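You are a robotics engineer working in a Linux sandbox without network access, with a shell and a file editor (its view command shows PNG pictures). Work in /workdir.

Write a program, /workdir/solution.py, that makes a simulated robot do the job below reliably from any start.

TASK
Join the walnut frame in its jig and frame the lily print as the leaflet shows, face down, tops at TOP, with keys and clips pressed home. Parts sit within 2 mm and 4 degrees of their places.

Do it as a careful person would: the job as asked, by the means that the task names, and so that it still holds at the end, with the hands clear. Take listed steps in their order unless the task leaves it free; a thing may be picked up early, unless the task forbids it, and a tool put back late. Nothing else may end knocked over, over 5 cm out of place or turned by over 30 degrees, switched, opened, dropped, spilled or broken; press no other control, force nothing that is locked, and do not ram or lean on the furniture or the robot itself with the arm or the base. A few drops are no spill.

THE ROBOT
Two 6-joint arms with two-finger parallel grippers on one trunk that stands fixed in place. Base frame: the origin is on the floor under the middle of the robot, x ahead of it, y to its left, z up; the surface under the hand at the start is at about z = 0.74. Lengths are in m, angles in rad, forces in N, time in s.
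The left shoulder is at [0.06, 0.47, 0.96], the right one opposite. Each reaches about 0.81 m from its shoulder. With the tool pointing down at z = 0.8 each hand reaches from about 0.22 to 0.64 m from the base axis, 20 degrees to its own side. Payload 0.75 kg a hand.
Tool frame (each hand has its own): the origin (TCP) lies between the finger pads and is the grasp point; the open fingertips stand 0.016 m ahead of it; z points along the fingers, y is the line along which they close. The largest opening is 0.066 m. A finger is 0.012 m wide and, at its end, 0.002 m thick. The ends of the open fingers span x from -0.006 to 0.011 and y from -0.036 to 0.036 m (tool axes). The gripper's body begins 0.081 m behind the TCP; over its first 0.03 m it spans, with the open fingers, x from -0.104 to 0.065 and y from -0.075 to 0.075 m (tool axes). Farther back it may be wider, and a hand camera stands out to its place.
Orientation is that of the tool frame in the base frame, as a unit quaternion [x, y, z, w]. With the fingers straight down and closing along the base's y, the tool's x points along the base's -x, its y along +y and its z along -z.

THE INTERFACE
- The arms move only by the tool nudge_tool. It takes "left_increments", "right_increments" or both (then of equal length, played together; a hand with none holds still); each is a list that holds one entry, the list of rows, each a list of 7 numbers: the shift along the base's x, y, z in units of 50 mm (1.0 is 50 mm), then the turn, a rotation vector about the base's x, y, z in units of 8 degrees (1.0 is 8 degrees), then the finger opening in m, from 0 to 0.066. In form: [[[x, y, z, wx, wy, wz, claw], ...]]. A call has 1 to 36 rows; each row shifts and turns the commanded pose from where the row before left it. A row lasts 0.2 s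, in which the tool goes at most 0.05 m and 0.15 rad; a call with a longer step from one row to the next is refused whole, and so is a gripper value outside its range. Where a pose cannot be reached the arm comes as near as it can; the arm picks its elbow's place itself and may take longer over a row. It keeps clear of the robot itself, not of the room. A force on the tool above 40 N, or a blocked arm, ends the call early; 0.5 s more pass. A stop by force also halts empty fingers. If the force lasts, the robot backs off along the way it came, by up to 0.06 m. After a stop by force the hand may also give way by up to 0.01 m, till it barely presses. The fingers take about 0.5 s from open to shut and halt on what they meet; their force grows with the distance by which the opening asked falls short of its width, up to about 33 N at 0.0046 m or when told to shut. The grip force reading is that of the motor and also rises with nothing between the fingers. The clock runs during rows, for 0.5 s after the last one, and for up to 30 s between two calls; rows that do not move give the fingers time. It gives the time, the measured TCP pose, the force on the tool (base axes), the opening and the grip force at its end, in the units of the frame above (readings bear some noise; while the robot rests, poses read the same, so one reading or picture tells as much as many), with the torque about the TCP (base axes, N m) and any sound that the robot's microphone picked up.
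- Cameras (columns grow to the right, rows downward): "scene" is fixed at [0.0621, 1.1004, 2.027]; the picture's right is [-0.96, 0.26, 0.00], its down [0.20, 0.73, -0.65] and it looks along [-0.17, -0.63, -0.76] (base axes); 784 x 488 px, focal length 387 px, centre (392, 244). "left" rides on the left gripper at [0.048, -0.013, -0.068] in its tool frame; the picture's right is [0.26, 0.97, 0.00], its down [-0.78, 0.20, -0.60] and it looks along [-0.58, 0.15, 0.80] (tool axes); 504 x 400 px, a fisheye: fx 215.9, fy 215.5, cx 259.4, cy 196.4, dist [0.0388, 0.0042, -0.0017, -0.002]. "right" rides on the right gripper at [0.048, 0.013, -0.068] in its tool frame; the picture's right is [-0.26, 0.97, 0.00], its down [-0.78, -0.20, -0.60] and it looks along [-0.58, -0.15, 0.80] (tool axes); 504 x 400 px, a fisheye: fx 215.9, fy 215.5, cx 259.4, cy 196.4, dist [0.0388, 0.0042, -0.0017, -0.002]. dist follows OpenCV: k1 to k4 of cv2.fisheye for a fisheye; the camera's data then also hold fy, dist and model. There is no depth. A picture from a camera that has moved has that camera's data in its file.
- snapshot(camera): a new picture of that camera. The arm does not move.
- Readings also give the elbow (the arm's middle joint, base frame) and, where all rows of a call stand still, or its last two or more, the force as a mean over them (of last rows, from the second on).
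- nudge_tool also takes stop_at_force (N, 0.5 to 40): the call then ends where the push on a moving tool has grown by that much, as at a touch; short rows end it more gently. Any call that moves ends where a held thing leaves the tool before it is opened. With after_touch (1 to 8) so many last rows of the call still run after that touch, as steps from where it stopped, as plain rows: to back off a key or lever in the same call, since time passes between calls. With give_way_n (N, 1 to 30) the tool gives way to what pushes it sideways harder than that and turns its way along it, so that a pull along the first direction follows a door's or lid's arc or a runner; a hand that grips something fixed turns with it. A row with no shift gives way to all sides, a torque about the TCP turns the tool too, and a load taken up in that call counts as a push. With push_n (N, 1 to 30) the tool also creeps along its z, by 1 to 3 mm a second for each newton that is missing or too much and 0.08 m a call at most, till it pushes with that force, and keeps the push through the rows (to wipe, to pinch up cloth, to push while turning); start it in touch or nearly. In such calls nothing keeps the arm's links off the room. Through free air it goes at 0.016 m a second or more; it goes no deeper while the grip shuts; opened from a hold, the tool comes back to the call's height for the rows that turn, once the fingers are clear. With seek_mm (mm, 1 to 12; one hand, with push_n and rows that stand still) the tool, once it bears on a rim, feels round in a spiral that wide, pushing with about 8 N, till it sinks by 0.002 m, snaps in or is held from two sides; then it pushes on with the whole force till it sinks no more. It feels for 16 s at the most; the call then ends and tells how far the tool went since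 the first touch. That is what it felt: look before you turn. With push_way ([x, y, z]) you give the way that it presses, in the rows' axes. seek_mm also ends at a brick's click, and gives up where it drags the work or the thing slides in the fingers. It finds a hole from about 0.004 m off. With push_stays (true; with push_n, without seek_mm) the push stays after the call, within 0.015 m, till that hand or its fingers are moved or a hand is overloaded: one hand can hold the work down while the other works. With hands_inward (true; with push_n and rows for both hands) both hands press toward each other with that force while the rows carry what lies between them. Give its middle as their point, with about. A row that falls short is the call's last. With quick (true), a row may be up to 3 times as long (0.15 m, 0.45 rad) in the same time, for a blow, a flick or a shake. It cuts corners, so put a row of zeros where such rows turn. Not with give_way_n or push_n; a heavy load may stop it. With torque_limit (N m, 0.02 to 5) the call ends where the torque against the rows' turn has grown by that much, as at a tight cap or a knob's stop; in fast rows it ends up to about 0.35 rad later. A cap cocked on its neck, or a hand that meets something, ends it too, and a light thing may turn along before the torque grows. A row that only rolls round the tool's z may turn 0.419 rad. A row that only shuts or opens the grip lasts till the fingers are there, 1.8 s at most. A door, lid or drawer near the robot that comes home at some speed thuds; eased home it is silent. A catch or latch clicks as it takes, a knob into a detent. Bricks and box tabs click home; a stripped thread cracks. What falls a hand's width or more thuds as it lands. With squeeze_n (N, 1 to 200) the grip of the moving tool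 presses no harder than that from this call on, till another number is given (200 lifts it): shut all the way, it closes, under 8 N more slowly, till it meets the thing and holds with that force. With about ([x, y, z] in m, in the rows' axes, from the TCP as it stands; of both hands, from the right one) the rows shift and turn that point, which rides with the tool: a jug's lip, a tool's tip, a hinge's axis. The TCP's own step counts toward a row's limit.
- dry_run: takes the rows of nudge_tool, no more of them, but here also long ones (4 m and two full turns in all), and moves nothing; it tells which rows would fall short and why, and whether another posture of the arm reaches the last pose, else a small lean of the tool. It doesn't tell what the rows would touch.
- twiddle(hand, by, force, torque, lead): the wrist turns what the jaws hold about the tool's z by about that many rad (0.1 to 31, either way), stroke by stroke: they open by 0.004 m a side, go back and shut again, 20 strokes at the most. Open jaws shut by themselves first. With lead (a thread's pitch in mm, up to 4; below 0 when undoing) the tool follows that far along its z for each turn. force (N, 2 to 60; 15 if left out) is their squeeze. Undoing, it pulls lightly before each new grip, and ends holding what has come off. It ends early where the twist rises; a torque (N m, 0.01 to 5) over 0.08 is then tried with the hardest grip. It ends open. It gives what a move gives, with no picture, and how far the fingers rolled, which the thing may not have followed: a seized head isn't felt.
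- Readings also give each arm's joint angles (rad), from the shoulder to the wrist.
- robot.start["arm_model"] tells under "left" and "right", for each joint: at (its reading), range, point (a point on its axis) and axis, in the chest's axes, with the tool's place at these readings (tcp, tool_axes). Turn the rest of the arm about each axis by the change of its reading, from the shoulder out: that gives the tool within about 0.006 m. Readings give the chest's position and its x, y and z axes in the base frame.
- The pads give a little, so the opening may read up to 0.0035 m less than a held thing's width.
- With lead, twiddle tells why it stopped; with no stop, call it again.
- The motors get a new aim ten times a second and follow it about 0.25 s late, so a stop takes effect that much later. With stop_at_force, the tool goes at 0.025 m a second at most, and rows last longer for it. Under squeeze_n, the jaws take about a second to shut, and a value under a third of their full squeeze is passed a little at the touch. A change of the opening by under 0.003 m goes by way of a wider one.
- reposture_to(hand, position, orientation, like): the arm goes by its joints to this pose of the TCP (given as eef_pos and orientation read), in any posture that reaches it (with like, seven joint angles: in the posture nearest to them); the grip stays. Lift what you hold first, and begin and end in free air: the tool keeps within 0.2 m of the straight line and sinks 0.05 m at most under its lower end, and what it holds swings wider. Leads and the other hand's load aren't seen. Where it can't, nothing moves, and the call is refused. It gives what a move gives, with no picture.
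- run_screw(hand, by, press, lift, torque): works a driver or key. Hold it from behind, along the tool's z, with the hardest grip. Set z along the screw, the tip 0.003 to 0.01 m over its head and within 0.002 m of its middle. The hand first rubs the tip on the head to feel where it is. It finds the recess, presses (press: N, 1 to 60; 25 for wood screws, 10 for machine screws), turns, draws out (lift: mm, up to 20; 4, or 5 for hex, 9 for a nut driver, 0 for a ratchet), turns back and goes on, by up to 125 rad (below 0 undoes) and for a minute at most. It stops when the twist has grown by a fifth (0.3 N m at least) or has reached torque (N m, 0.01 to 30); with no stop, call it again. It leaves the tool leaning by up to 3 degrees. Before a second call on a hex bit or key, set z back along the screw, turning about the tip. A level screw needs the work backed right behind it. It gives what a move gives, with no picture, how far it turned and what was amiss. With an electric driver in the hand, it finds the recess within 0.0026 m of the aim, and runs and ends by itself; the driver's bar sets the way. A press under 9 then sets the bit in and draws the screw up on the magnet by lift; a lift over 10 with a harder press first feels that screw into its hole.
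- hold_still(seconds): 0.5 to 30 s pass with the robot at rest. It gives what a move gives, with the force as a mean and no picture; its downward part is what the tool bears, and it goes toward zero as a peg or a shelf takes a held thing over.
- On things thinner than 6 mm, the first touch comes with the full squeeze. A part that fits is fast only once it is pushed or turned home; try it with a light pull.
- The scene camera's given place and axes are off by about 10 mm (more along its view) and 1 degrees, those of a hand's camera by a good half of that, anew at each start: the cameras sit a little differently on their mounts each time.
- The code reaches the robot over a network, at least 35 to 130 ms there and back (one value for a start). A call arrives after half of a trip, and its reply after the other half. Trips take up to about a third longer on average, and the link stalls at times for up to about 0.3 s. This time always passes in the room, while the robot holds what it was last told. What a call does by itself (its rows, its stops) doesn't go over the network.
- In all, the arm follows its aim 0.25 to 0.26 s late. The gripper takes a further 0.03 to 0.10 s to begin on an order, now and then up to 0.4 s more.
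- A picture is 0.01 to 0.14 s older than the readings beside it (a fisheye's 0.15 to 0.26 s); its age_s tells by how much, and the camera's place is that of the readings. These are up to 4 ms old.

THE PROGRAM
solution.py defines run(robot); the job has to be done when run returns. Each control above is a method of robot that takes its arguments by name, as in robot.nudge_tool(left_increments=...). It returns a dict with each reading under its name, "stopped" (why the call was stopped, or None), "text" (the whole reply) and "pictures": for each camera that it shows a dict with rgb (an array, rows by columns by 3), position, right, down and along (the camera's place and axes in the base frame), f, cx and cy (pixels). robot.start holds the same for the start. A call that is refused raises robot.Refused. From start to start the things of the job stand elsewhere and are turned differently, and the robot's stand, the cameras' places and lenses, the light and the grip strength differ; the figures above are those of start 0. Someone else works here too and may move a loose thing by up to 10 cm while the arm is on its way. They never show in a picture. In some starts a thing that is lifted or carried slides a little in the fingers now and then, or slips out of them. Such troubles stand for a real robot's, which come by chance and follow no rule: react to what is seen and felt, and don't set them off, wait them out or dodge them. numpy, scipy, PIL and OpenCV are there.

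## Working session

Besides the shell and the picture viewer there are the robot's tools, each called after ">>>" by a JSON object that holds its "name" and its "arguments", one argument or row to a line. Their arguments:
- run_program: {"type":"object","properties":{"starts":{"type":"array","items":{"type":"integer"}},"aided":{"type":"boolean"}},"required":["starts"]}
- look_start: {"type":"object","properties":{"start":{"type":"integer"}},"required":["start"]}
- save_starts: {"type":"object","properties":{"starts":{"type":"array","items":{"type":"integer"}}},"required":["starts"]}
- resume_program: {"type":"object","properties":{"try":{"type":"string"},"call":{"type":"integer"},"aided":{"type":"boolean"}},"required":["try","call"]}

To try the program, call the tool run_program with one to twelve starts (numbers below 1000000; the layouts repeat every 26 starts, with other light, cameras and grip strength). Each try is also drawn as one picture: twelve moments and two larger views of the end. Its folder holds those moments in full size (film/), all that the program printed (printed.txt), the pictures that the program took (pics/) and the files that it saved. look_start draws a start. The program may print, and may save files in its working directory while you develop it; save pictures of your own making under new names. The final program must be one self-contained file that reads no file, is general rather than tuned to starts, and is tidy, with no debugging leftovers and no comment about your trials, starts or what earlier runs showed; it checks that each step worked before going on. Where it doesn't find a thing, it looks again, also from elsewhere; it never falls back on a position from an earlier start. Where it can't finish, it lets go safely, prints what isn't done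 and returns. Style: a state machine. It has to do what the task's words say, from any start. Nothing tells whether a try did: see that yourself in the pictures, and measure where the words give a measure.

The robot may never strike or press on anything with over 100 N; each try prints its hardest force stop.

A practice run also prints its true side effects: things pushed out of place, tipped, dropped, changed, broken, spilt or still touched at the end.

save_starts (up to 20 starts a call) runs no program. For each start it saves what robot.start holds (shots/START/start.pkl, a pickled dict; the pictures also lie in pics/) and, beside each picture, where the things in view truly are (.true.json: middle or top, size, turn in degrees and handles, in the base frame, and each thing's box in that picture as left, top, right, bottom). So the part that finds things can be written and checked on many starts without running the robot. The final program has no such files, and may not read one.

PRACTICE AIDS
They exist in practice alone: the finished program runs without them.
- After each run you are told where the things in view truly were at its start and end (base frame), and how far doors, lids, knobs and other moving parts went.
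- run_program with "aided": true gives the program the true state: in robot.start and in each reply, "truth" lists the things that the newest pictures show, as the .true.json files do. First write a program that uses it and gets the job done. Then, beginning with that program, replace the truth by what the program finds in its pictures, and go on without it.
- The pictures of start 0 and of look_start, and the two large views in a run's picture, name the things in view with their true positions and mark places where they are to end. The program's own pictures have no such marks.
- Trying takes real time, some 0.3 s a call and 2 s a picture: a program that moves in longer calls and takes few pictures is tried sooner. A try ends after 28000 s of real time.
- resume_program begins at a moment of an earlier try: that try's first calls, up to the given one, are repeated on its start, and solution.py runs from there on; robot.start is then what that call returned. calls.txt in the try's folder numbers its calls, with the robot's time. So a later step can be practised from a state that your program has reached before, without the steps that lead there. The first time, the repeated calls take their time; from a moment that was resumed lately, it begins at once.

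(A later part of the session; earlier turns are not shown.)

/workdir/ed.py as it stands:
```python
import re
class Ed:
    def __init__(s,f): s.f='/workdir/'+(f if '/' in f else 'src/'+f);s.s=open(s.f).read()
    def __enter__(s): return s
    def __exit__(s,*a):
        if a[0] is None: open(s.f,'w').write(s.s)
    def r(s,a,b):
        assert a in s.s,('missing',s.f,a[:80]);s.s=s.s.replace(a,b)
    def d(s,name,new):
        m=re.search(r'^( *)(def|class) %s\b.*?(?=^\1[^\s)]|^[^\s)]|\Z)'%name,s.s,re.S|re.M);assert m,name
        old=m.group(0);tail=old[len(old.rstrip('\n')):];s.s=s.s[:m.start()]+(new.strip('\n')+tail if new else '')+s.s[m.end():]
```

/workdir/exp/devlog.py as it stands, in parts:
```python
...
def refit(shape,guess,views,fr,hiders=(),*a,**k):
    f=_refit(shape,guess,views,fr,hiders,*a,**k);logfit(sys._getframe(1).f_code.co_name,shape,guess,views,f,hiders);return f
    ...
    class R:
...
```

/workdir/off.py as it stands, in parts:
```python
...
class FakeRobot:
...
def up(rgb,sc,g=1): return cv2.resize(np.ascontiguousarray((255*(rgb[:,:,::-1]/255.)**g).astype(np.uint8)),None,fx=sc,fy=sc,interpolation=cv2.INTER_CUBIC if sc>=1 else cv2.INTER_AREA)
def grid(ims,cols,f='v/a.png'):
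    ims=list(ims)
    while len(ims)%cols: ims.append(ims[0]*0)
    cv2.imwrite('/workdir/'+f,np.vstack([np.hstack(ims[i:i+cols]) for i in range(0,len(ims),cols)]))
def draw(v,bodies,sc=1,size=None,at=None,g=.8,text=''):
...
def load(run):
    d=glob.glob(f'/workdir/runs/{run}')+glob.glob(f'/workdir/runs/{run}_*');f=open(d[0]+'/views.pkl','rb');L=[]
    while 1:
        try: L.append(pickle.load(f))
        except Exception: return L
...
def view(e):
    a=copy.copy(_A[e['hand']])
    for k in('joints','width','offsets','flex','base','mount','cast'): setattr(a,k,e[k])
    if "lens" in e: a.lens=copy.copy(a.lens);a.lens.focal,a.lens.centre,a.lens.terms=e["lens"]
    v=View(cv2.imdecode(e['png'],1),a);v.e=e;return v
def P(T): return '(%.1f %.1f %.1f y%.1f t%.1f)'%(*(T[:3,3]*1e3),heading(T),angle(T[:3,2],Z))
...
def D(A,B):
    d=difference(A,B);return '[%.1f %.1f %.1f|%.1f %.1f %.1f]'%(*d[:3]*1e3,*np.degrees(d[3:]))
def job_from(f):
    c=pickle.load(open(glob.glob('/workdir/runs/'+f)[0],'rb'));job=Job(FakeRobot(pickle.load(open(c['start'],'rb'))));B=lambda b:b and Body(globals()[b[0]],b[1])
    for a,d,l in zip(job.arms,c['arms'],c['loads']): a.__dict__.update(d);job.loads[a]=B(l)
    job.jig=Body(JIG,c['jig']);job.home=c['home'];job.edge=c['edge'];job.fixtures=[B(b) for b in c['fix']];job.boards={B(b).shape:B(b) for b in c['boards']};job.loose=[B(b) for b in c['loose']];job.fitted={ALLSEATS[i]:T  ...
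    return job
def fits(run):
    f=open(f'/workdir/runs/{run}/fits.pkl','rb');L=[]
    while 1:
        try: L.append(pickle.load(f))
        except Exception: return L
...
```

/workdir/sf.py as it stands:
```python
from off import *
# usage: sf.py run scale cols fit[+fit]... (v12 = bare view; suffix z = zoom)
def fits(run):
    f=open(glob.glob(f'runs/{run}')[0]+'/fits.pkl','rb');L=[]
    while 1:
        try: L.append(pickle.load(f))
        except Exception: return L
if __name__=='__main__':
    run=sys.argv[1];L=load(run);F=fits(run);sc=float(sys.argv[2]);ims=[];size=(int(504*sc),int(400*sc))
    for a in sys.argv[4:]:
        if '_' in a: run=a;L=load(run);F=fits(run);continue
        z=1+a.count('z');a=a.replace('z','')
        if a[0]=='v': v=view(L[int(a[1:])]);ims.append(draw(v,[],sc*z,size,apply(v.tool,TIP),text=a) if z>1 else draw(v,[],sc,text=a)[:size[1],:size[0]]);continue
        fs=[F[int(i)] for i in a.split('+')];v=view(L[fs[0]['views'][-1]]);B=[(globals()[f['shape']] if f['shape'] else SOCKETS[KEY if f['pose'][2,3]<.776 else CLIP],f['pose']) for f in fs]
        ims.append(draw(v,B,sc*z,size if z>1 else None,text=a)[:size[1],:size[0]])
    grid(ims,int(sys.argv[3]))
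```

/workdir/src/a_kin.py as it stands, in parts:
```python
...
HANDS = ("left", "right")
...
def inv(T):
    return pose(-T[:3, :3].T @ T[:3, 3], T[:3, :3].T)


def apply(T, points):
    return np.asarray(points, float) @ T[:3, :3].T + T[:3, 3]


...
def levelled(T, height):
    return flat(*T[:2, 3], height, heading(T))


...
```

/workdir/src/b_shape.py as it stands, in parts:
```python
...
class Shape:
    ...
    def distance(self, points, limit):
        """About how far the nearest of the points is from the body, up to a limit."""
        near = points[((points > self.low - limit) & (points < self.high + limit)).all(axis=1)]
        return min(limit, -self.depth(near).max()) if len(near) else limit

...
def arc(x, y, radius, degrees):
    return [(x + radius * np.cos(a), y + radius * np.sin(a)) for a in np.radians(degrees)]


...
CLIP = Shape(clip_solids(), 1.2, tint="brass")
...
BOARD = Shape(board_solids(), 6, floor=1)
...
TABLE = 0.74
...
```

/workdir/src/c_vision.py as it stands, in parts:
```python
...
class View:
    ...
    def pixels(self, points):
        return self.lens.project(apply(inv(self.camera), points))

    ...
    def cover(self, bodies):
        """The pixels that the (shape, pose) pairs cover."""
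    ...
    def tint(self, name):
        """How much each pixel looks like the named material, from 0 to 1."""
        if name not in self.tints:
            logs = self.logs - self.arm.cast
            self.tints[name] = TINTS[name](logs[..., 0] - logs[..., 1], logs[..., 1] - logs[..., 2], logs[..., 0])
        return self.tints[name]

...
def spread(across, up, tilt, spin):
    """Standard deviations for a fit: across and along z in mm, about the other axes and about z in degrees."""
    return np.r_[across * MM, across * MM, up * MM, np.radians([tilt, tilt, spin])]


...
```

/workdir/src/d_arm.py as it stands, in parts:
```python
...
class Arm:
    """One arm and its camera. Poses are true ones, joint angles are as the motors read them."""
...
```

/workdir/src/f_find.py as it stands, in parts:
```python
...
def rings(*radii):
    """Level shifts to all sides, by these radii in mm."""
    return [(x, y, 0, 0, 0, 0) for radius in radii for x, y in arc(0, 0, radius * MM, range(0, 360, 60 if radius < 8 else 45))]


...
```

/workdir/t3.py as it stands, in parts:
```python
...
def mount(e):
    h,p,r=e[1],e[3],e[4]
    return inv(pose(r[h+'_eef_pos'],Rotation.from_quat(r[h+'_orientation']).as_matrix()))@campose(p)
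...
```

```bash
cd /workdir && cat off.py | head -70 && cat > t72.py <<'E'
from off import *
L=load('033_start5');F=fits('033_start5');ims=[]
for i in (160,165,166,170):
    f=F[i];v=view(L[f['views'][0]]);ims.append(draw(v,[(CLIP,f['pose'])],3,(400,400),apply(f['pose'],CLIP.middle)))
    c=v.cover([(CLIP,f['pose'])])&(v.clear>0);lg=v.logs-v.arm.cast;m=v.tint('brass')>.5
    print(i,v.arm.cast,c.sum(),m.sum(),(m&c).sum(),v.width,(v.cover([(CLIP,f['pose'])])).sum(),P(inv(v.tool)@f['pose']))
    v.rgb=np.uint8(np.stack([v.tint('brass')*255,v.clear*100,c*255],-1));ims.append(draw(v,[],3,(400,400),apply(f['pose'],CLIP.middle)))
grid(ims,4)
F=fits('033_start15')
for i,f in enumerate(F[:60]):
    if f['who']=='find_jig': print(i,f['views'],round(f['score'],2),P(f['guess']),P(f['pose']))
E
python3 t72.py
```

```text
# offline helpers on the new code
import pickle,glob,json,time,sys,os
for f in sorted(glob.glob('/workdir/src/*.py')): exec(compile(open(f).read(),f,'exec'))
np.set_printoptions(precision=2,suppress=True,linewidth=200)
class FakeRobot:
    def __init__(s,start): s.start=start
def up(rgb,sc,g=1): return cv2.resize(np.ascontiguousarray((255*(rgb[:,:,::-1]/255.)**g).astype(np.uint8)),None,fx=sc,fy=sc,interpolation=cv2.INTER_CUBIC if sc>=1 else cv2.INTER_AREA)
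def grid(ims,cols,f='v/a.png'):
    ims=list(ims)
    while len(ims)%cols: ims.append(ims[0]*0)
    cv2.imwrite('/workdir/'+f,np.vstack([np.hstack(ims[i:i+cols]) for i in range(0,len(ims),cols)]))
def draw(v,bodies,sc=1,size=None,at=None,g=.8,text=''):
    im=up(v.rgb,sc,g)
    for i,(S,T) in enumerate(bodies):
        _,uv,_,ol=v.edge_points(S,T)
        for p in (uv+.5)*sc-.5: cv2.circle(im,tuple(np.round(p*16).astype(int)),10 if sc>1.5 else 4,[(0,255,0),(255,255,0),(255,0,255),(255,0,0)][i%4],-1,cv2.LINE_AA,4)
    if size:
        c=(v.pixels(apply(bodies[0][1],bodies[0][0].middle) if at is None else at)+.5)*sc
        c=np.clip(c,0,[im.shape[1]-1,im.shape[0]-1])
        im=cv2.getRectSubPix(im,(size,size) if np.isscalar(size) else size,(float(round(c[0]))+.5,float(round(c[1]))+.5))
    if text: cv2.putText(im,str(text),(3,13),0,.45,(0,255,255))
    return im
def load(run):
    d=glob.glob(f'/workdir/runs/{run}')+glob.glob(f'/workdir/runs/{run}_*');f=open(d[0]+'/views.pkl','rb');L=[]
    while 1:
        try: L.append(pickle.load(f))
        except Exception: return L
_R=FakeRobot(pickle.load(open('/workdir/shots/4/start.pkl','rb')));_A={h:Arm(_R,h) for h in HANDS}
import copy
def view(e):
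    a=copy.copy(_A[e['hand']])
    for k in('joints','width','offsets','flex','base','mount','cast'): setattr(a,k,e[k])
    if "lens" in e: a.lens=copy.copy(a.lens);a.lens.focal,a.lens.centre,a.lens.terms=e["lens"]
    v=View(cv2.imdecode(e['png'],1),a);v.e=e;return v
def P(T): return '(%.1f %.1f %.1f y%.1f t%.1f)'%(*(T[:3,3]*1e3),heading(T),angle(T[:3,2],Z))
def note(*a): print(*[round(float(x),2) if isinstance(x,(float,np.floating)) else x for x in a])
def tints(v):
    g=v.rgb.mean(2,keepdims=True)*.45*np.ones(3)
    for n,c in(('walnut',(0,120,255)),('red',(255,0,0)),('brass',(255,255,0))):
        t=(v.tint(n)*v.clear)[...,None];g=g*(1-t)+t*np.array(c)
    return g.astype(np.uint8)
ALLSEATS=RAIL_SEATS+KEY_SEATS+SHEET_SEATS+CLIP_SEATS
def D(A,B):
    d=difference(A,B);return '[%.1f %.1f %.1f|%.1f %.1f %.1f]'%(*d[:3]*1e3,*np.degrees(d[3:]))
def job_from(f):
    c=pickle.load(open(glob.glob('/workdir/runs/'+f)[0],'rb'));job=Job(FakeRobot(pickle.load(open(c['start'],'rb'))));B=lambda b:b and Body(globals()[b[0]],b[1])
    for a,d,l in zip(job.arms,c['arms'],c['loads']): a.__dict__.update(d);job.loads[a]=B(l)
    job.jig=Body(JIG,c['jig']);job.home=c['home'];job.edge=c['edge'];job.fixtures=[B(b) for b in c['fix']];job.boards={B(b).shape:B(b) for b in c['boards']};job.loose=[B(b) for b in c['loose']];job.fitted={ALLSEATS[i]:T for i,T in c['fitted'].items()};job.unexplored=[]
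    return job
def fits(run):
    f=open(f'/workdir/runs/{run}/fits.pkl','rb');L=[]
    while 1:
        try: L.append(pickle.load(f))
        except Exception: return L
NAMES={globals()[n]:n for n in 'FRAME JIG RAIL KEY CLIP BOARD TRAY PANE PRINT BACK TRUNK LEAFLET_ZONE WALL'.split()}
def plays(run):
    f=open('runs/%s/plays.pkl'%run,'rb');L=[]
    try:
        while 1: L.append(pickle.load(f))
    except EOFError: return L
def things(e,w=''):
    t=e['truth'] or [];t=t.get('things',t) if isinstance(t,dict) else t
    return [x for x in t if w in x['name']]
160 [5.35 5.16 4.81] 20 1624 7 0.0071 1777 (1.0 0.0 23.5 y-180.0 t155.9)
165 [5.35 5.16 4.81] 7 1598 3 0.0069 1769 (0.6 -0.0 23.6 y-180.0 t155.7)
166 [5.35 5.16 4.81] 5 1661 1 0.0068 1769 (0.6 -0.0 23.6 y-180.0 t155.7)
170 [5.35 5.16 4.81] 28 1616 22 0.0072 1672 (0.5 0.0 26.7 y180.0 t156.0)
0 [1] 0.72 (507.8 -71.3 753.8 y2.1 t1.8) (509.2 -73.7 750.3 y2.4 t2.0)
1 [1] 0.47 (550.4 -396.2 746.6 y9.5 t1.1) (549.8 -386.6 736.5 y9.1 t0.9)
2 [1] 0.4 (471.2 256.1 686.9 y1.8 t6.4) (466.0 248.0 680.3 y2.6 t1.0)
17 [10] 0.5 (489.0 -66.4 737.6 y-1.2 t1.6) (478.1 -63.9 738.4 y-0.9 t3.6)
18 [10] 0.5 (518.6 -387.4 690.2 y5.6 t4.4) (518.2 -365.1 716.5 y4.5 t5.3)
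19 [10] 0.32 (489.7 -132.7 734.4 y-0.4 t2.6) (513.9 -143.9 720.5 y3.4 t7.5)
20 [11] 0.44 (492.0 -65.3 740.4 y-0.8 t0.7) (494.7 -66.0 734.9 y-1.6 t2.2)
21 [11] 0.33 (490.2 -144.1 735.9 y-0.9 t0.7) (493.4 -141.6 733.0 y-1.1 t0.8)
22 [11] 0.32 (548.3 253.1 744.8 y-5.3 t0.8) (574.5 351.0 700.9 y-3.9 t8.3)
23 [12] 0.48 (489.4 -71.2 735.9 y-1.4 t1.5) (478.3 -68.7 733.5 y-1.3 t3.0)
24 [12] 0.51 (514.2 -395.1 705.6 y5.2 t2.0) (523.8 -390.7 696.4 y7.8 t3.7)
25 [12] 0.31 (489.7 -144.2 728.1 y0.3 t2.4) (482.7 -131.9 737.8 y-1.5 t2.5)
26 [13] 0.54 (490.3 -63.1 742.3 y-1.1 t1.7) (491.3 -60.7 742.5 y-0.9 t2.2)
27 [13] 0.45 (512.8 -379.1 724.1 y5.7 t1.5) (510.5 -362.2 716.8 y5.2 t6.4)
28 [13] 0.31 (491.2 -138.4 735.3 y-0.6 t1.7) (485.9 -125.0 746.9 y-0.8 t2.9)
29 [15] 0.49 (487.8 -63.4 740.6 y-0.8 t0.8) (490.3 -61.1 741.5 y-0.7 t2.1)
30 [15] 0.41 (515.4 -382.5 704.8 y5.7 t2.0) (531.1 -371.3 696.0 y4.2 t4.3)
31 [15] 0.51 (463.9 280.0 730.7 y-2.1 t2.3) (467.0 302.6 711.9 y0.3 t4.4)
32 [16] 0.64 (490.5 -62.4 745.7 y-0.7 t1.0) (492.5 -58.6 741.7 y-0.2 t2.5)
33 [16] 0.33 (516.5 272.3 739.1 y-3.7 t1.4) (510.6 289.1 734.7 y-4.7 t9.4)
34 [16] 0.35 (490.5 -144.8 738.9 y-0.2 t0.7) (491.7 -140.1 739.6 y-0.4 t1.6)
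```

View /workdir/v/a.png

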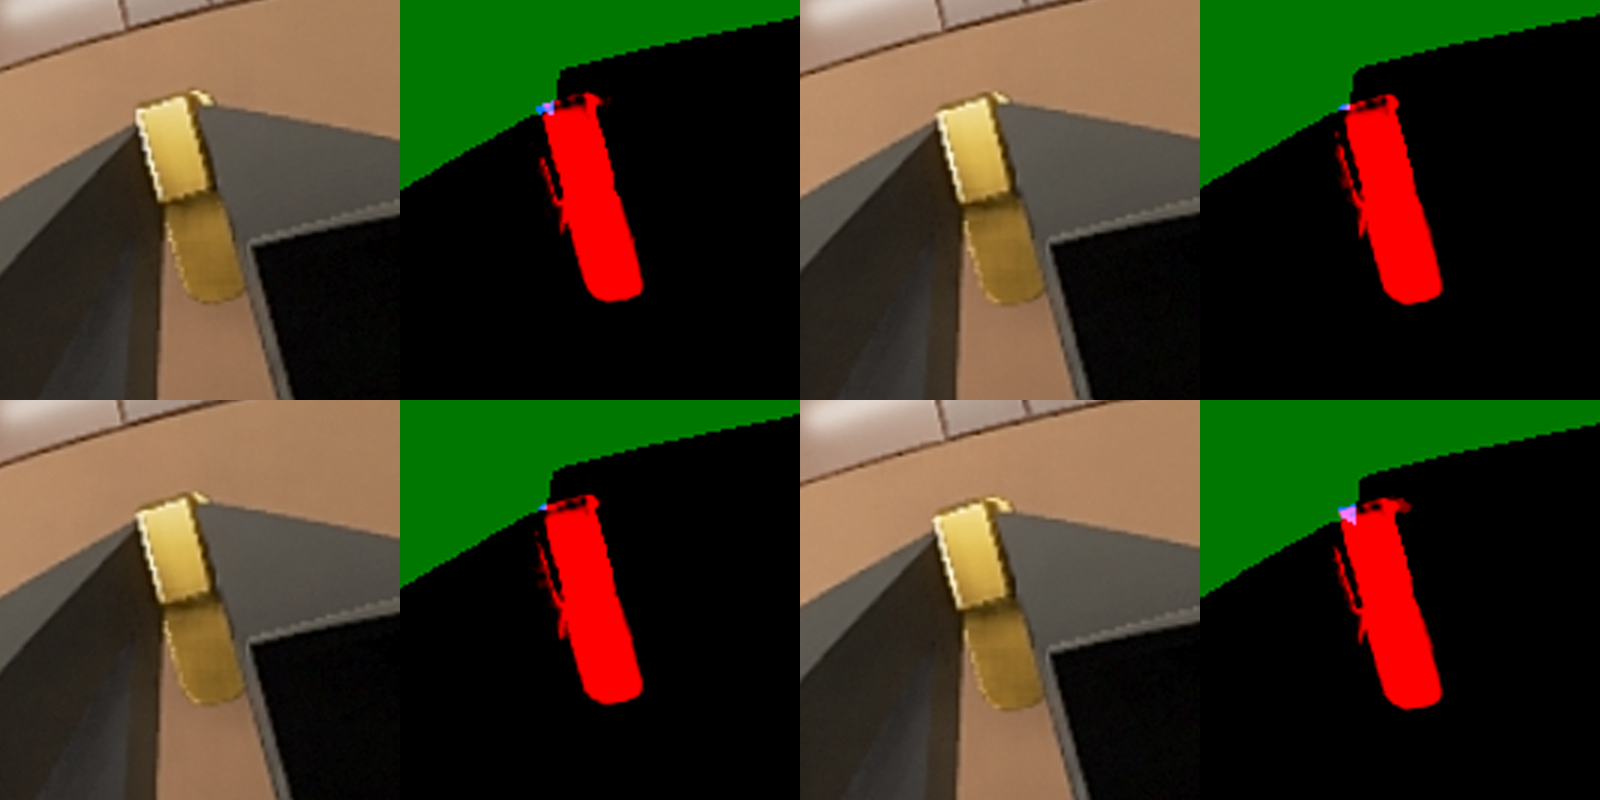

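```bash
cd /workdir && sed -n 215,290p src/d_arm.py && cat > t73.py <<'E'
from off import *
ims=[];R=[]
for d in sorted(glob.glob('runs/03[13]_*')):
    c=pickle.load(open(d+'/ck_0.pkl','rb'));st=pickle.load(open(c['start'],'rb'))
    for h,a in zip(HANDS,c['arms']):
        m=a['mount'][:3,3]*1e3;R.append(((m[0]-33)/(-48-m[2]),d[5:],h,m,Arm(FakeRobot(st),h).mount[:3,3]*1e3))
R.sort(key=lambda r:r[0])
for r in R[:6]+R[-2:]:
    print(*r);L=load(r[1]);e=[e for e in L if e['hand']==r[2] and e['width']<.02][-1];v=view(e);im=up(v.rgb,1,.5)
    for k,col in enumerate([(0,255,0),(0,0,255)]):
        for s,T in v.fingers:
            cv2.polylines(im,[cv2.convexHull(np.round(v.pixels(apply(T,s.wires[k]))).astype(np.int32))],True,col)
    ims.append(im)
grid(ims,4)
E
python3 t73.py
```

```text
        reply = self.robot.snapshot(camera=self.hand)
        self.listen(reply)
        return View(reply["pictures"][self.hand]["rgb"], self)


class Calibration:
    """Finds by how much an arm's readings are off, from sightings of slabs that lie flat on the bench."""

    SPREAD = np.r_[[0.03] * 3, [0.07] * 3,                     # joint offsets
                   1e-6, 0.0015, 0.002, 0.008, 0.008, 1e-6,    # bending under the links' weight
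                   0.005, 0.005, 0.003, 0.006, 0.006, 1e-6]    # pose of the shoulder

    def __init__(self, arm, views):
        self.arm = arm
        self.mount, certainty = fit_mount(views, arm.mount)
        arm.mount = self.mount
        self.prior = block_diag(np.diag(1 / self.SPREAD ** 2), certainty)
        self.values = np.zeros(24)
        self.sightings, self.places = [], []

    def add(self, view, fit, place):
        """Notes a fit of slab number `place`, or of a new slab if that is None, and returns its number."""
        if place is None:
            place = len(self.places)
            self.places.append(flat(*fit.pose[:2, 3], TABLE, heading(fit.pose)))
        shake = self.twists(np.eye(3), view.camera[:3, 3], fit.pose[:3, 3]) * spread(0.5, 0.5, 0.1, 0.1)
        self.sightings.append((view.joints, inv(view.camera) @ fit.pose, place,
                               np.linalg.inv(2 * fit.covariance + shake @ shake.T)))
        return place

    @staticmethod
    def twists(axes, origin, point):
        """How a pose at the point moves with shifts along, and turns about, axes through the origin."""
        return np.block([[axes, np.cross(axes.T, point - origin).T], [np.zeros_like(axes), axes]])

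    def motion(self, joints, point):
        """How a pose that rides with the camera moves with each calibration value."""
        arm, loads = self.arm, self.arm.model.loads(joints)
        tool, origins, axes = arm.model.frames(joints + arm.offsets + arm.flex * loads)
        by_joint = np.vstack([np.cross(axes, point - origins).T, axes.T])
        return np.hstack([by_joint, by_joint * loads, self.twists(np.eye(3), arm.model.shoulder, point),
                          self.twists(tool[:3, :3], (tool @ arm.mount)[:3, 3], point)])

    def solve(self):
        arm, size = self.arm, 24 + 3 * len(self.places)
        for robust in (1e4, 200, 30, 30):
            H, g = np.eye(size), np.zeros(size)
            H[:24, :24], g[:24] = self.prior, self.prior @ self.values
            self.misfits = []
            for joints, seen, place, information in self.sightings:
                tool = arm.tool_at(joints)
                slab = tool @ arm.mount @ seen
                error = difference(slab, self.places[place])
                J = np.zeros((6, size))
                J[:, :24] = self.motion(joints, slab[:3, 3])
                J[[0, 1, 5], 24 + 3 * place + np.arange(3)] = -1
                self.misfits.append(error @ information @ error)
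                weighted = J.T @ information / (1 + self.misfits[-1] / robust)
                H, g = H + weighted @ J, g + weighted @ error
                # The fingertips lie within some millimetres of where they are read.
                J = self.motion(joints, tool[:3, 3])[:3, :18]
                weighted = J.T / (0.004 ** 2 * len(self.sightings))
                H[:18, :18] += weighted @ J
                g[:18] += weighted @ (tool - arm.model.forward(joints))[:3, 3]
            step = -np.linalg.solve(H, g)
            self.values += step[:24]
            self.places = [nudged(T, np.r_[by[:2], 0, 0, 0, by[2]]) for T, by in zip(self.places, step[24:].reshape(-1, 3))]
            arm.offsets, arm.flex = self.values[:6].copy(), self.values[6:12].copy()
            arm.base = nudged(pose(arm.model.shoulder), self.values[12:18]) @ pose(-arm.model.shoulder)
            arm.mount = nudged(self.mount, self.values[18:])
0.3000930027546217 033_start5 right [ 37.71  11.63 -63.71] [ 46.73  11.1  -66.99]
0.3568824084212225 033_start14 left [ 39.69  -7.95 -66.75] [ 46.99 -13.21 -68.19]
0.38030822433507455 033_start9 left [ 40.44 -11.6  -67.55] [ 46.89 -13.5  -68.29]
0.42999678711286754 033_start7 right [ 42.08  18.99 -69.12] [ 47.32  11.03 -66.94]
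0.43809578823554557 031_start0 left [ 41.61 -11.77 -67.66] [ 48.19 -13.79 -68.54]
0.43923185794981584 031_start20 right [ 41.66  12.49 -67.72] [ 48.59  13.33 -67.08]
1.7219149643927785 033_start22 left [ 48.15  -9.68 -56.8 ] [ 48.24 -12.03 -68.48]
2.38916119745406 031_start3 left [ 49.44 -10.46 -54.88] [ 46.82 -12.8  -68.21]
```

View /workdir/v/a.png

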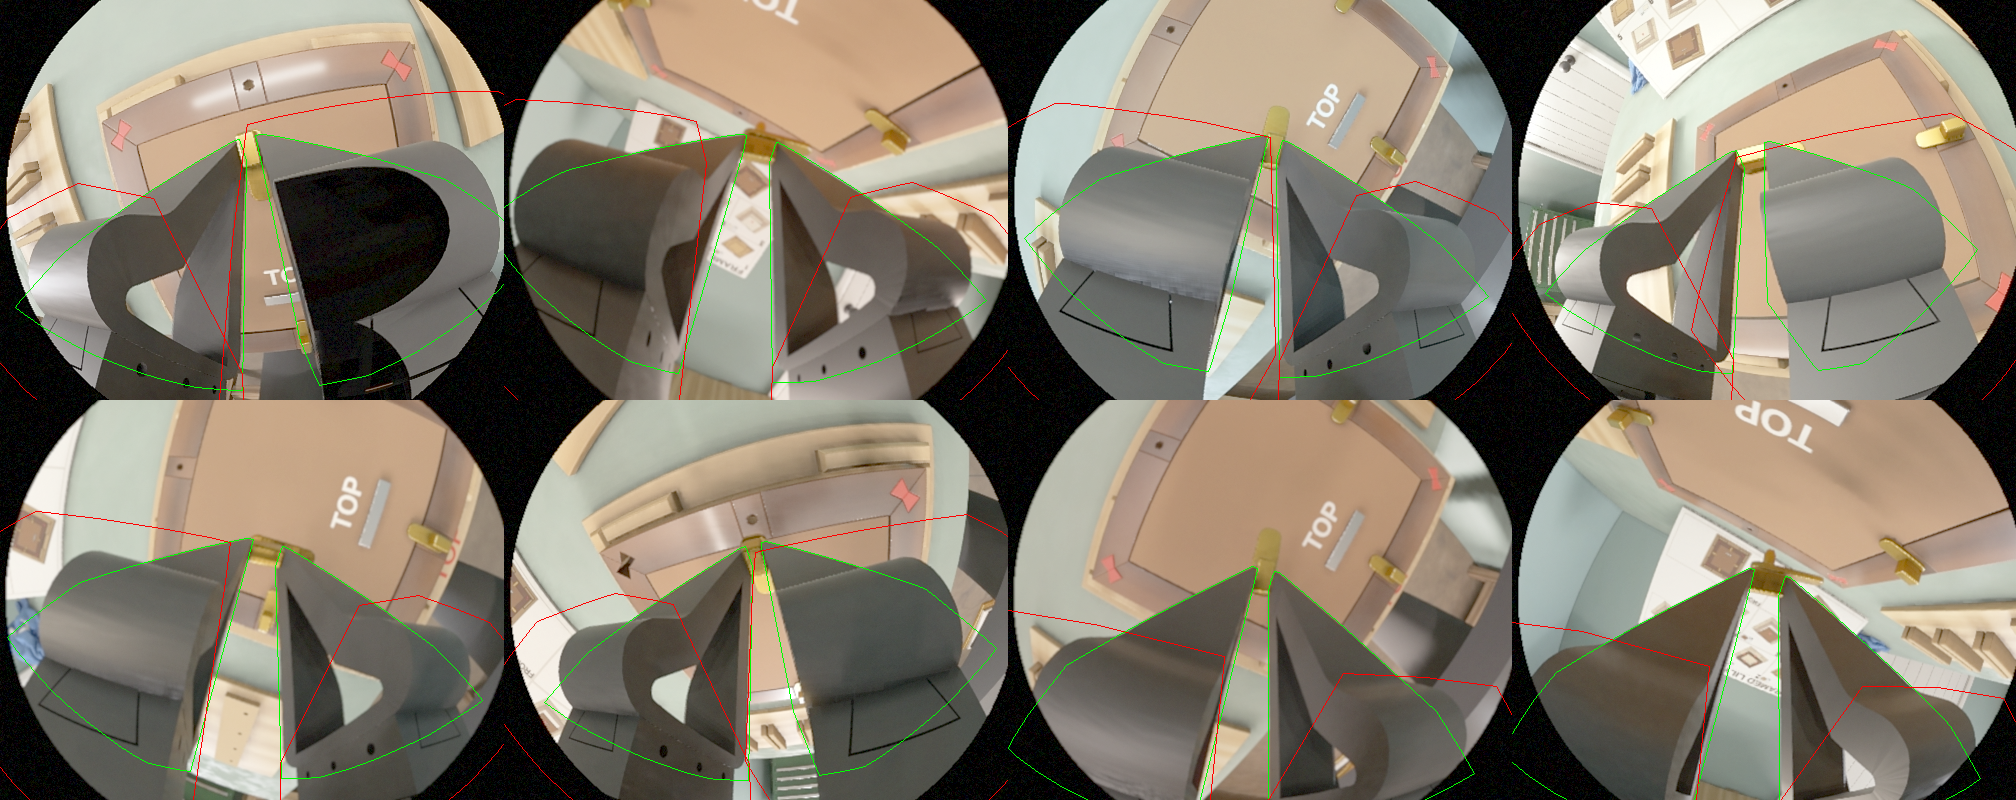

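```bash
cd /workdir && cp -r src bak_src_033 && cat > p1.py <<'E'
from ed import *
with Ed('b_shape.py') as e:
    e.r('''    root = [(-29, 7, -55), (23, 6, -38), (23, 27, -38), (33, 6, -48), (33, 32, -48), (33, 6, -66), (33, 33, -66),
            (-29, 6, -90), (-29, 33, -90)]
''','''    root = [(x, y, z) for x, z in arc(21, -52, 11, (85, 60, 35, 10)) + [(31.5, -66)] for y in (8.5, 30.5)]
    root += [(-29, 7, -55), (-29, 6, -90), (-29, 33, -90)]
''')
E
PYTHONPATH=. python3 p1.py && python3 t73.py >/dev/null
```

```text
(no output)
```

View /workdir/v/a.png

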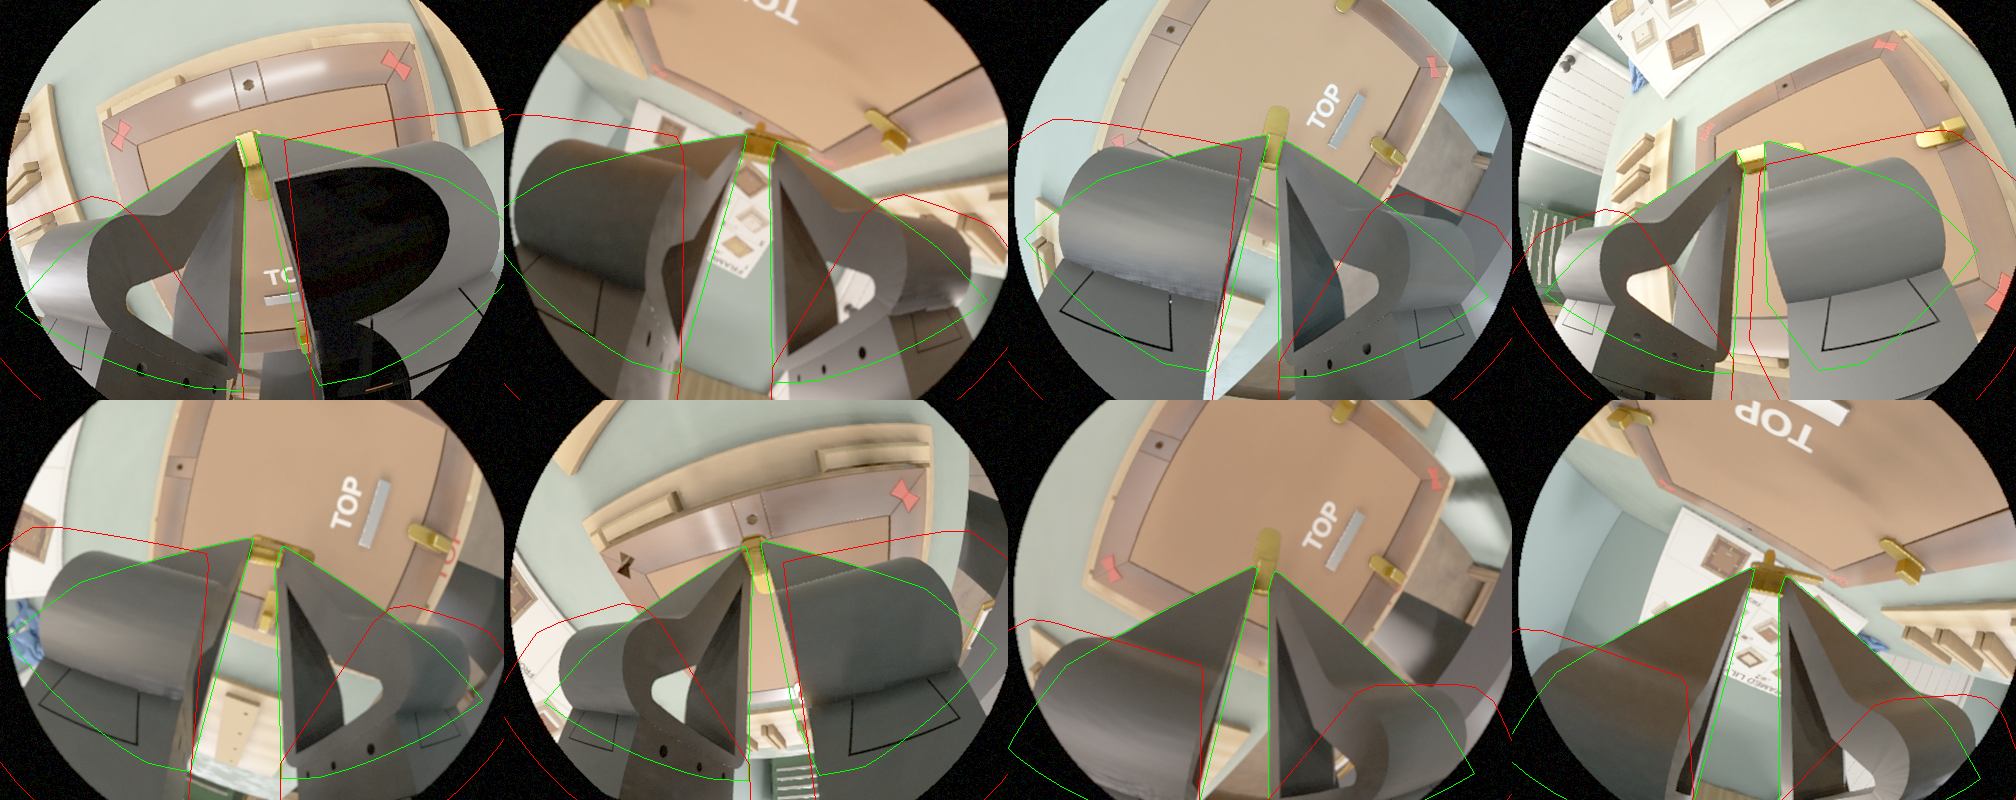

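```bash
cd /workdir && sed -i 's/arc(21, -52, 11, (85, 60, 35, 10)) + \[(31.5, -66)\]/arc(20, -52, 11, (85, 60, 35, 10)) + [(31, -66)]/' src/b_shape.py && python3 sf.py 033_start15 1 3 17z 20z 23z 26z 29z 32z && sed -n 175,348p src/c_vision.py
```

```text
}


class Fit:
    """A shape's pose, refined on the edges in some views.

    spread holds how far the pose may stray from the guess along and about the axes of a frame;
    slack is how far the cameras may be off from one another."""

    def __init__(self, shape, guess, views, spread, reaches, hiders=(), tint=None, axes=None, slack=0.7 * MM):
        self.pose = guess
        axes = np.kron(np.eye(2), np.eye(3) if axes is None else axes[:3, :3])
        prior = np.eye(6 + 3 * len(views)) / (slack if len(views) > 1 else 1e-7) ** 2
        prior[:6, :6] = axes @ np.diag(1 / np.square(spread)) @ axes.T
        drifts = np.zeros((len(views), 3))
        for reach in reaches:
            parts = [self.measure(shape, view, drift, reach, hiders, tint) for view, drift in zip(views, drifts)]
            offsets, weights = (np.concatenate([part[k] for part in parts]) for k in (1, 2))
            J = np.hstack([np.vstack([part[0] for part in parts]), block_diag(*[part[0][:, :3] for part in parts])])
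            strayed = np.r_[difference(self.pose, guess), drifts.ravel()]
            step = np.zeros(len(prior))
            for scale in (0.7, 0.4, 0.3):
                weighted = J.T * 2 * weights / (1 + ((offsets - J @ step) / (scale * reach)) ** 2)
                step = np.linalg.solve(weighted @ J + prior, weighted @ offsets - prior @ strayed)
            self.pose, drifts = nudged(self.pose, step[:6]), drifts + step[6:].reshape(-1, 3)
        self.covariance = np.linalg.inv(weighted @ J + prior)[:6, :6]
        self.count = len(offsets)
        self.support = float(np.sum(np.minimum(2 * weights, 1) * np.exp(-((offsets - J @ step) / 0.7) ** 2)))
        self.score = self.support / (self.count + 5)

    def measure(self, shape, view, drift, reach, hiders, tint):
        T = shifted(self.pose, drift)
        index, pixels, normals, outline = view.edge_points(shape, T, hiders)

        def tinted(line, _):
            inside, outside = (sample(view.tint(tint), line + side * normals[:, None]) for side in (-1.5, 1.5))
            return 0.05 + 0.25 * inside + np.maximum(inside - outside, 0) * outline[:, None]

        offsets, strength = find_edges(view.image, pixels, normals, reach, tinted if tint else None)
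        points = apply(T, shape.points[index])
        slopes = view.slopes(points, normals)
        weights = np.minimum(strength / 8, 1)
        return np.hstack([slopes, np.cross(points - T[:3, 3], slopes)]), offsets, weights


def spread(across, up, tilt, spin):
    """Standard deviations for a fit: across and along z in mm, about the other axes and about z in degrees."""
    return np.r_[across * MM, across * MM, up * MM, np.radians([tilt, tilt, spin])]


class Chart:
    """A grid on a level plane, onto which views are laid."""

    def __init__(self, middle, half, cell):
        self.cell = cell
        steps = np.arange(-round(half / cell), round(half / cell) + 1) * cell
        self.points = np.stack(np.meshgrid(steps, steps, [0.0], indexing="ij"), axis=-1)[:, :, 0] + middle

    def lay(self, views, tint):
        """From -1 where the views agree that a cell lacks the tint, to 1 where they agree that it has it."""
        total, weight = 0, 0.2
        for view in views:
            pixels = view.pixels(self.points)
            seen = sample(view.clear, pixels)
            total, weight = total + (2 * sample(view.tint(tint), pixels) - 1) * seen, weight + seen
        return total / weight

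    def under(self, bodies, margin=0):
        """The cells that lie within the bodies' bounds."""
        covered = np.zeros(self.points.shape[:2], bool)
        for shape, T in bodies:
            local = apply(inv(T), self.points)[..., :2]
            covered |= ((local > shape.low[:2] - margin) & (local < shape.high[:2] + margin)).all(axis=-1)
        return covered

    def search(self, values, pattern, half, headings, count, apart):
        """The best places for a pattern, a function of its own x and y, as (merit, pose)."""
        steps = np.arange(-round(half / self.cell), round(half / self.cell) + 1) * self.cell
        x, y = np.meshgrid(steps, steps, indexing="ij")
        merits = np.array([cv2.filter2D(values.astype(np.float32), -1,
                                        pattern(x * np.cos(a) + y * np.sin(a), y * np.cos(a) - x * np.sin(a)),
                                        borderType=cv2.BORDER_CONSTANT) for a in np.radians(headings)])
        best, found = merits.max(axis=0), []
        for _ in range(count):
            cell = np.unravel_index(best.argmax(), best.shape)
            T = flat(*self.points[cell], headings[merits[:, cell[0], cell[1]].argmax()])
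            found.append((float(best[cell]), T))
            best[(np.abs(apply(inv(T), self.points)[..., :2]) < apart).all(axis=-1)] = -np.inf
        return found


def rim_pattern(length, width, inner, outer):
    """Favours a band inside a rectangle's edge over a band around it."""
    def pattern(x, y):
        out = np.maximum(np.abs(x) - length / 2, np.abs(y) - width / 2)
        inside, around = (out <= 0) & (out > -inner), (out > 0) & (out < outer)
        return inside / inside.sum() - around / around.sum()
    return pattern


def align_slab(view, shape, guess):
    """Draws a wooden slab's outline onto the border between wood and bench."""
    corners = shape.corners[0]
    half, top = corners.max(axis=0)[:2], corners[:, 2].max()
    side = np.linspace(-1, 1, 25)
    ring = np.vstack([np.c_[side, side * 0 + s][:, ::order] for s in (-1, 1) for order in (1, -1)])
    wood = (2 * view.tint("wood") - 1) * view.clear
    scale, eye = np.r_[[0.01] * 3, [0.05] * 3], view.camera[:3, 3]

    def placed(x):
        return shifted(turned_about(guess, eye, rot(x[3:] * scale[3:])), x[:3] * scale[:3])

    x = np.zeros(6)
    for sigma, band in ((6, 0.011), (3, 0.006), (1.5, 0.003)):
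        soft = blur(wood, sigma)
        rings = np.array([np.c_[ring * (half + out), np.full(len(ring), z)]
                          for out, z in ((-band, top), (band, top), (band, 0))])

        def misses(x):
            inside, above, below = sample(soft, view.pixels(apply(placed(x), rings)))
            return np.r_[np.sqrt(2.2 - inside + np.minimum(above, below)), 0.8 * x]

        for _ in range(8):
            here = misses(x)
            J = np.stack([(misses(x + step) - misses(x - step)) / (0.08 * sigma) for step in 0.04 * sigma * np.eye(6)], 1)
            step = -np.linalg.solve(J.T @ J, J.T @ here)
            x = min((x + share * step for share in (0, 0.15, 0.4, 1)), key=lambda x: norm(misses(x)))
    return placed(x)


FINGER_EDGES = np.array([[(-1.25, -0.18, 16.45), (-27.32, 7.05, -55)],
                         [(-1.25, -0.18, 16.45), (8.45, -0.18, 16.45)],
                         [(8.45, 1.82, 16.45), (18.54, 24.61, -35)]]) * MM


def fit_mount(views, stated):
    """The camera's true pose on the gripper, from the fingers' outlines, with its information matrix."""
    lens = views[0].lens
    counts = (22, 7, 22)
    along = np.vstack([np.linspace(a, b, n + 2)[1:-1] for (a, b), n in zip(FINGER_EDGES, counts)])
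    tangents = np.repeat(unit(FINGER_EDGES[:, 1] - FINGER_EDGES[:, 0]), counts, axis=0)
    core = np.c_[np.full(len(along), TIP[0]), np.zeros(len(along)), np.minimum(along[:, 2], 0)]

    def both(mount, points, width):
        points = points + Y * width / 2
        return lens.project(apply(inv(mount), np.vstack([points, points * (1, -1, 1)])))

    def outline(mount, width):
        pixels = both(mount, along, width)
        normals = unit(both(mount, along + 1e-4 * tangents, width) - pixels)[:, ::-1] * (1, -1)
        return pixels, normals * np.sign(((pixels - both(mount, core, width)) * normals).sum(axis=1))[:, None]

    light = blur(np.mean([np.log(view.rgb.max(axis=2) + 10.0) for view in views
                          if abs(view.width - views[0].width) < MM], axis=0), 1.5)

    def contrast(mount):
        pixels, normals = outline(mount, views[0].width)
        return np.clip(sample(light, pixels + 3 * normals) - sample(light, pixels - 3 * normals), -0.5, 0.5).sum()

    steps = np.arange(-14, 14.1, 2) * MM
    mount = max((shifted(stated, by) for by in list(product(steps, repeat=3))[::2]), key=contrast)
    prior = np.diag(1 / spread(5, 5, 0.4, 0.4) ** 2)
    for reach in (7, 5, 4, 3, 2, 1.5, 1.5):
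        information, pull = prior.copy(), -prior @ difference(mount, stated)
        for view in views:
            pixels, normals = outline(mount, view.width)
            offsets, strength = find_edges(view.image, pixels, normals, reach, lambda _, change: change.sum(axis=2) > 0)
            J = np.stack([((both(nudged(mount, step), along, view.width) - pixels) * normals).sum(axis=1) / 1e-6
                          for step in 1e-6 * np.eye(6)], axis=1)
            usable = (strength > 5) & (sample(lens.field, pixels) > 0.99)
            weighted = J.T * usable * 4 / len(views) / (1 + (offsets / (0.3 * reach)) ** 2)
            information, pull = information + weighted @ J, pull + weighted @ offsets
        mount = nudged(mount, np.linalg.solve(information, pull))
    return mount, information
```

View /workdir/v/a.png

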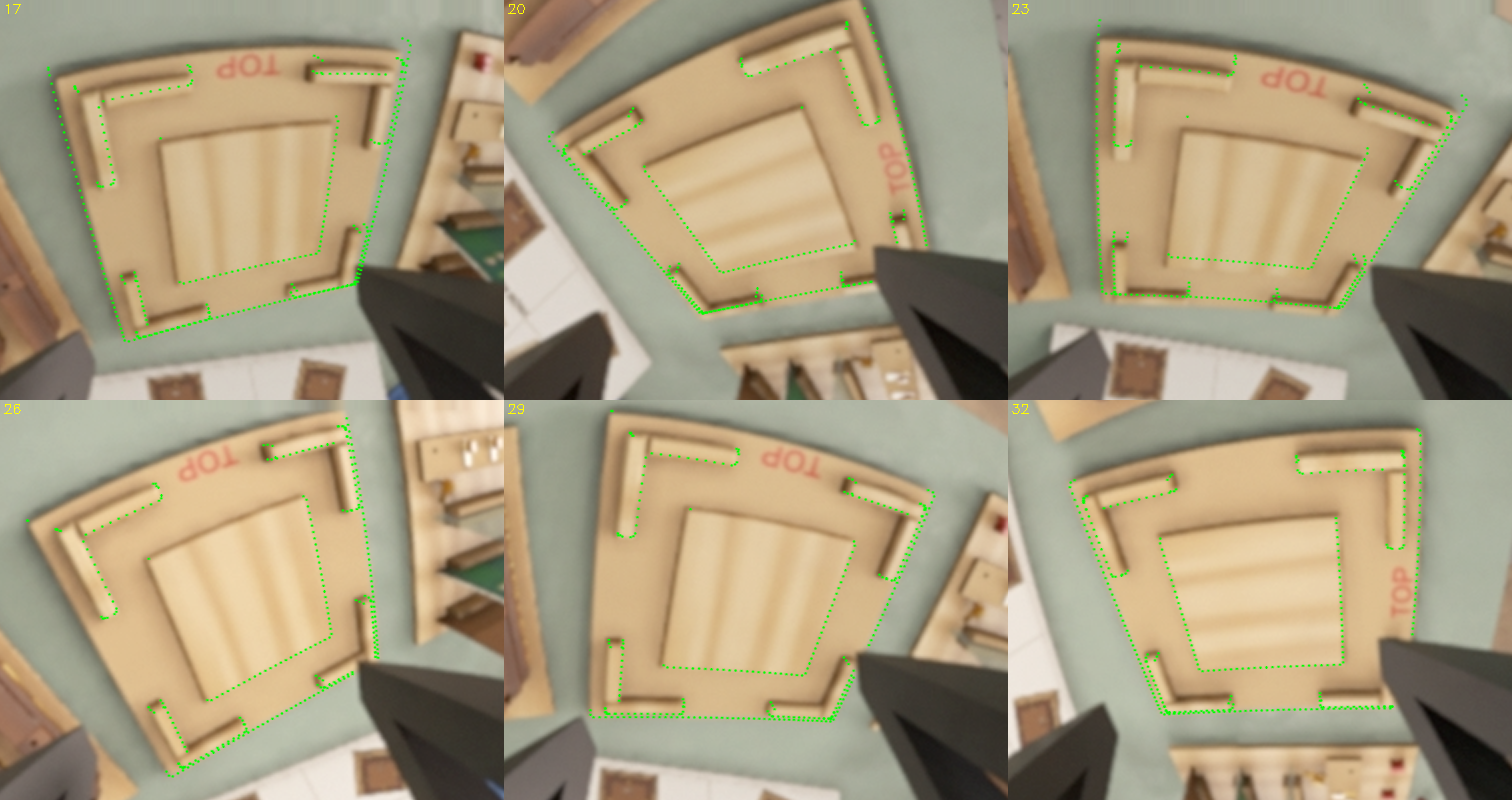

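```bash
cd /workdir && cat > t74.py <<'E'
from off import *
R=[]
for d in sorted(glob.glob('runs/03[13]_*')+glob.glob('runs/02[89]_*')):
    r=d[5:];F=fits(r);L=load(r)
    for h in HANDS:
        by={}
        for f in F:
            if f['who'] in('find_jig','<genexpr>','calibrate') and f['shape']=='JIG' and L[f['views'][0]]['hand']==h and L[f['views'][0]]['t']<130: by.setdefault((f['views'][0],f['who'][0]),[]).append(f['score'])
        a=[round(max(v),2) for k,v in by.items() if k[1]=='f'];b=[round(max(v),2) for k,v in by.items() if k[1]!='f']
        if b: R.append((round(np.median(b),2),r,h,a,b))
for r in sorted(R)[:10]: print(*r)
print(len(R),sorted(R)[len(R)//2])
E
python3 t74.py
```

```text
0.63 029_start8 right [0.49, 0.59] [0.63, 0.69, 0.44, 0.66, 0.65, 0.6, 0.57]
0.63 031_start8 right [0.51, 0.41, 0.64] [0.6, 0.68, 0.44, 0.67, 0.65, 0.63, 0.42]
0.64 031_start22 right [0.64] [0.64, 0.71, 0.61, 0.69, 0.67, 0.64, 0.59]
0.64 033_start22 right [0.64] [0.64, 0.71, 0.59, 0.68, 0.68, 0.64, 0.6]
0.64 033_start8 right [0.52, 0.43, 0.64] [0.62, 0.67, 0.57, 0.66, 0.65, 0.64, 0.4]
0.66 029_start2 right [0.71] [0.66, 0.72, 0.66, 0.71, 0.72, 0.64, 0.65]
0.66 031_start2 right [0.73] [0.66, 0.73, 0.66, 0.71, 0.7, 0.66, 0.66]
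0.66 033_start14 left [0.68] [0.68, 0.75, 0.49, 0.67, 0.66, 0.65, 0.62]
0.66 033_start17 right [0.51, 0.62] [0.64, 0.74, 0.63, 0.7, 0.71, 0.66, 0.65]
0.67 028_start2 right [0.71] [0.66, 0.71, 0.67, 0.73, 0.71, 0.66, 0.64]
79 (np.float64(0.7), '028_start3', 'left', [0.7], [0.72, 0.77, 0.57, 0.73, 0.7, 0.67, 0.69])
```

```bash
cd /workdir && cat > t75.py <<'E'
from off import *
ims=[]
for s in (25,7,17,5,14,22,10,4):
    r='033_start%d'%s;F=fits(r);L=load(r)
    for i,f in enumerate(F):
        if f['who']=='small' and f['shape']=='CLIP' and f['pose'][1,3]>.12 and L[f['views'][0]]['hand']=='left':
            job=job_from(r+'/ck_11.pkl');B=job.boards[BOARD].pose
            if BOARD.distance(apply(inv(B),[f['pose'][:3,3]]),.03)>.02: continue
            V=[view(L[k]) for k in f['views']]
            g=refit(BOARD,levelled(B,TABLE),V,spread(5,1,.1,1.5),[(CLIP,f['pose'])],good=.45,nudges=rings(4))
            print(s,i,round(g.score,2),g.count,D(g.pose,B))
            if len(ims)<8 and i%3==0: ims.append(draw(V[2],[(BOARD,g.pose),(CLIP,f['pose']),(BOARD,B)],2,(500,400),f['pose'][:3,3],text='%d %d'%(s,i)))
grid(ims,4)
E
python3 t75.py
```

```text
25 129 0.63 727 [-1.2 2.1 -0.6|0.2 0.2 0.2]
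25 143 0.59 531 [-1.8 1.7 -0.3|0.1 0.2 0.4]
25 153 0.61 691 [-1.4 1.6 -0.5|0.2 0.1 0.2]
25 156 0.62 745 [-0.4 1.1 -0.2|0.2 0.1 0.2]
25 159 0.59 734 [1.3 0.4 -0.3|0.3 0.1 0.3]
25 160 0.57 710 [0.7 1.2 -1.0|0.1 0.3 0.3]
25 161 0.6 716 [1.6 0.7 -0.1|0.2 0.1 0.3]
25 162 0.55 733 [2.0 0.6 -0.1|0.3 -0.1 0.3]
25 163 0.62 725 [1.1 0.7 -0.1|0.1 0.2 0.3]
25 164 0.57 740 [1.3 -0.1 -0.1|0.3 0.1 0.1]
25 165 0.62 682 [0.8 1.3 -0.6|0.2 0.3 0.3]
25 168 0.62 709 [2.5 0.6 -0.0|0.2 0.1 0.3]
7 128 0.6 693 [0.9 -0.4 -1.9|0.2 0.2 -0.2]
7 135 0.58 682 [1.2 -1.1 -1.5|0.1 0.3 -0.1]
7 149 0.58 651 [0.6 0.5 -2.0|0.2 0.2 -0.1]
7 160 0.58 661 [0.9 -1.0 -1.8|0.1 0.3 -0.2]
7 161 0.6 613 [1.3 0.1 -1.8|0.1 0.2 -0.1]
7 162 0.59 722 [1.2 -1.0 -1.8|0.1 0.2 -0.2]
17 137 0.62 586 [0.8 -2.5 -2.5|0.1 0.3 -0.1]
17 151 0.63 666 [0.8 -1.8 -2.1|0.2 0.1 -0.1]
17 168 0.7 533 [1.0 -1.4 -2.4|0.2 0.2 -0.1]
5 128 0.6 686 [1.9 -0.6 -1.4|0.2 0.1 0.0]
5 135 0.64 723 [2.1 -0.5 -1.6|0.1 0.1 0.0]
5 142 0.63 636 [1.3 -0.9 -1.6|0.2 0.1 0.1]
5 152 0.6 559 [2.5 -1.1 -1.6|0.1 -0.0 0.1]
14 131 0.51 663 [1.1 1.3 0.1|0.1 0.1 -0.4]
14 139 0.46 433 [2.6 1.6 0.1|0.0 0.1 -0.1]
14 152 0.52 623 [1.2 0.9 -0.0|0.1 0.1 -0.3]
14 162 0.46 563 [0.3 0.9 -0.1|0.1 -0.2 -0.3]
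22 123 0.6 749 [1.2 0.3 -0.3|0.2 0.1 0.0]
22 137 0.58 780 [1.5 0.5 -0.2|0.1 0.1 -0.0]
22 151 0.5 629 [0.9 -0.3 0.1|0.2 -0.0 0.1]
10 130 0.51 643 [4.2 -1.0 0.1|0.2 -0.1 0.1]
10 137 0.59 717 [3.5 -0.1 0.2|0.1 -0.2 0.4]
10 160 0.62 716 [3.6 -0.1 0.3|0.2 -0.2 0.3]
4 145 0.54 514 [1.7 0.9 0.1|0.1 0.2 -0.0]
4 152 0.61 691 [1.3 1.2 -0.0|0.0 0.2 0.0]
4 163 0.61 703 [2.2 0.9 0.4|-0.1 0.2 -0.0]
```

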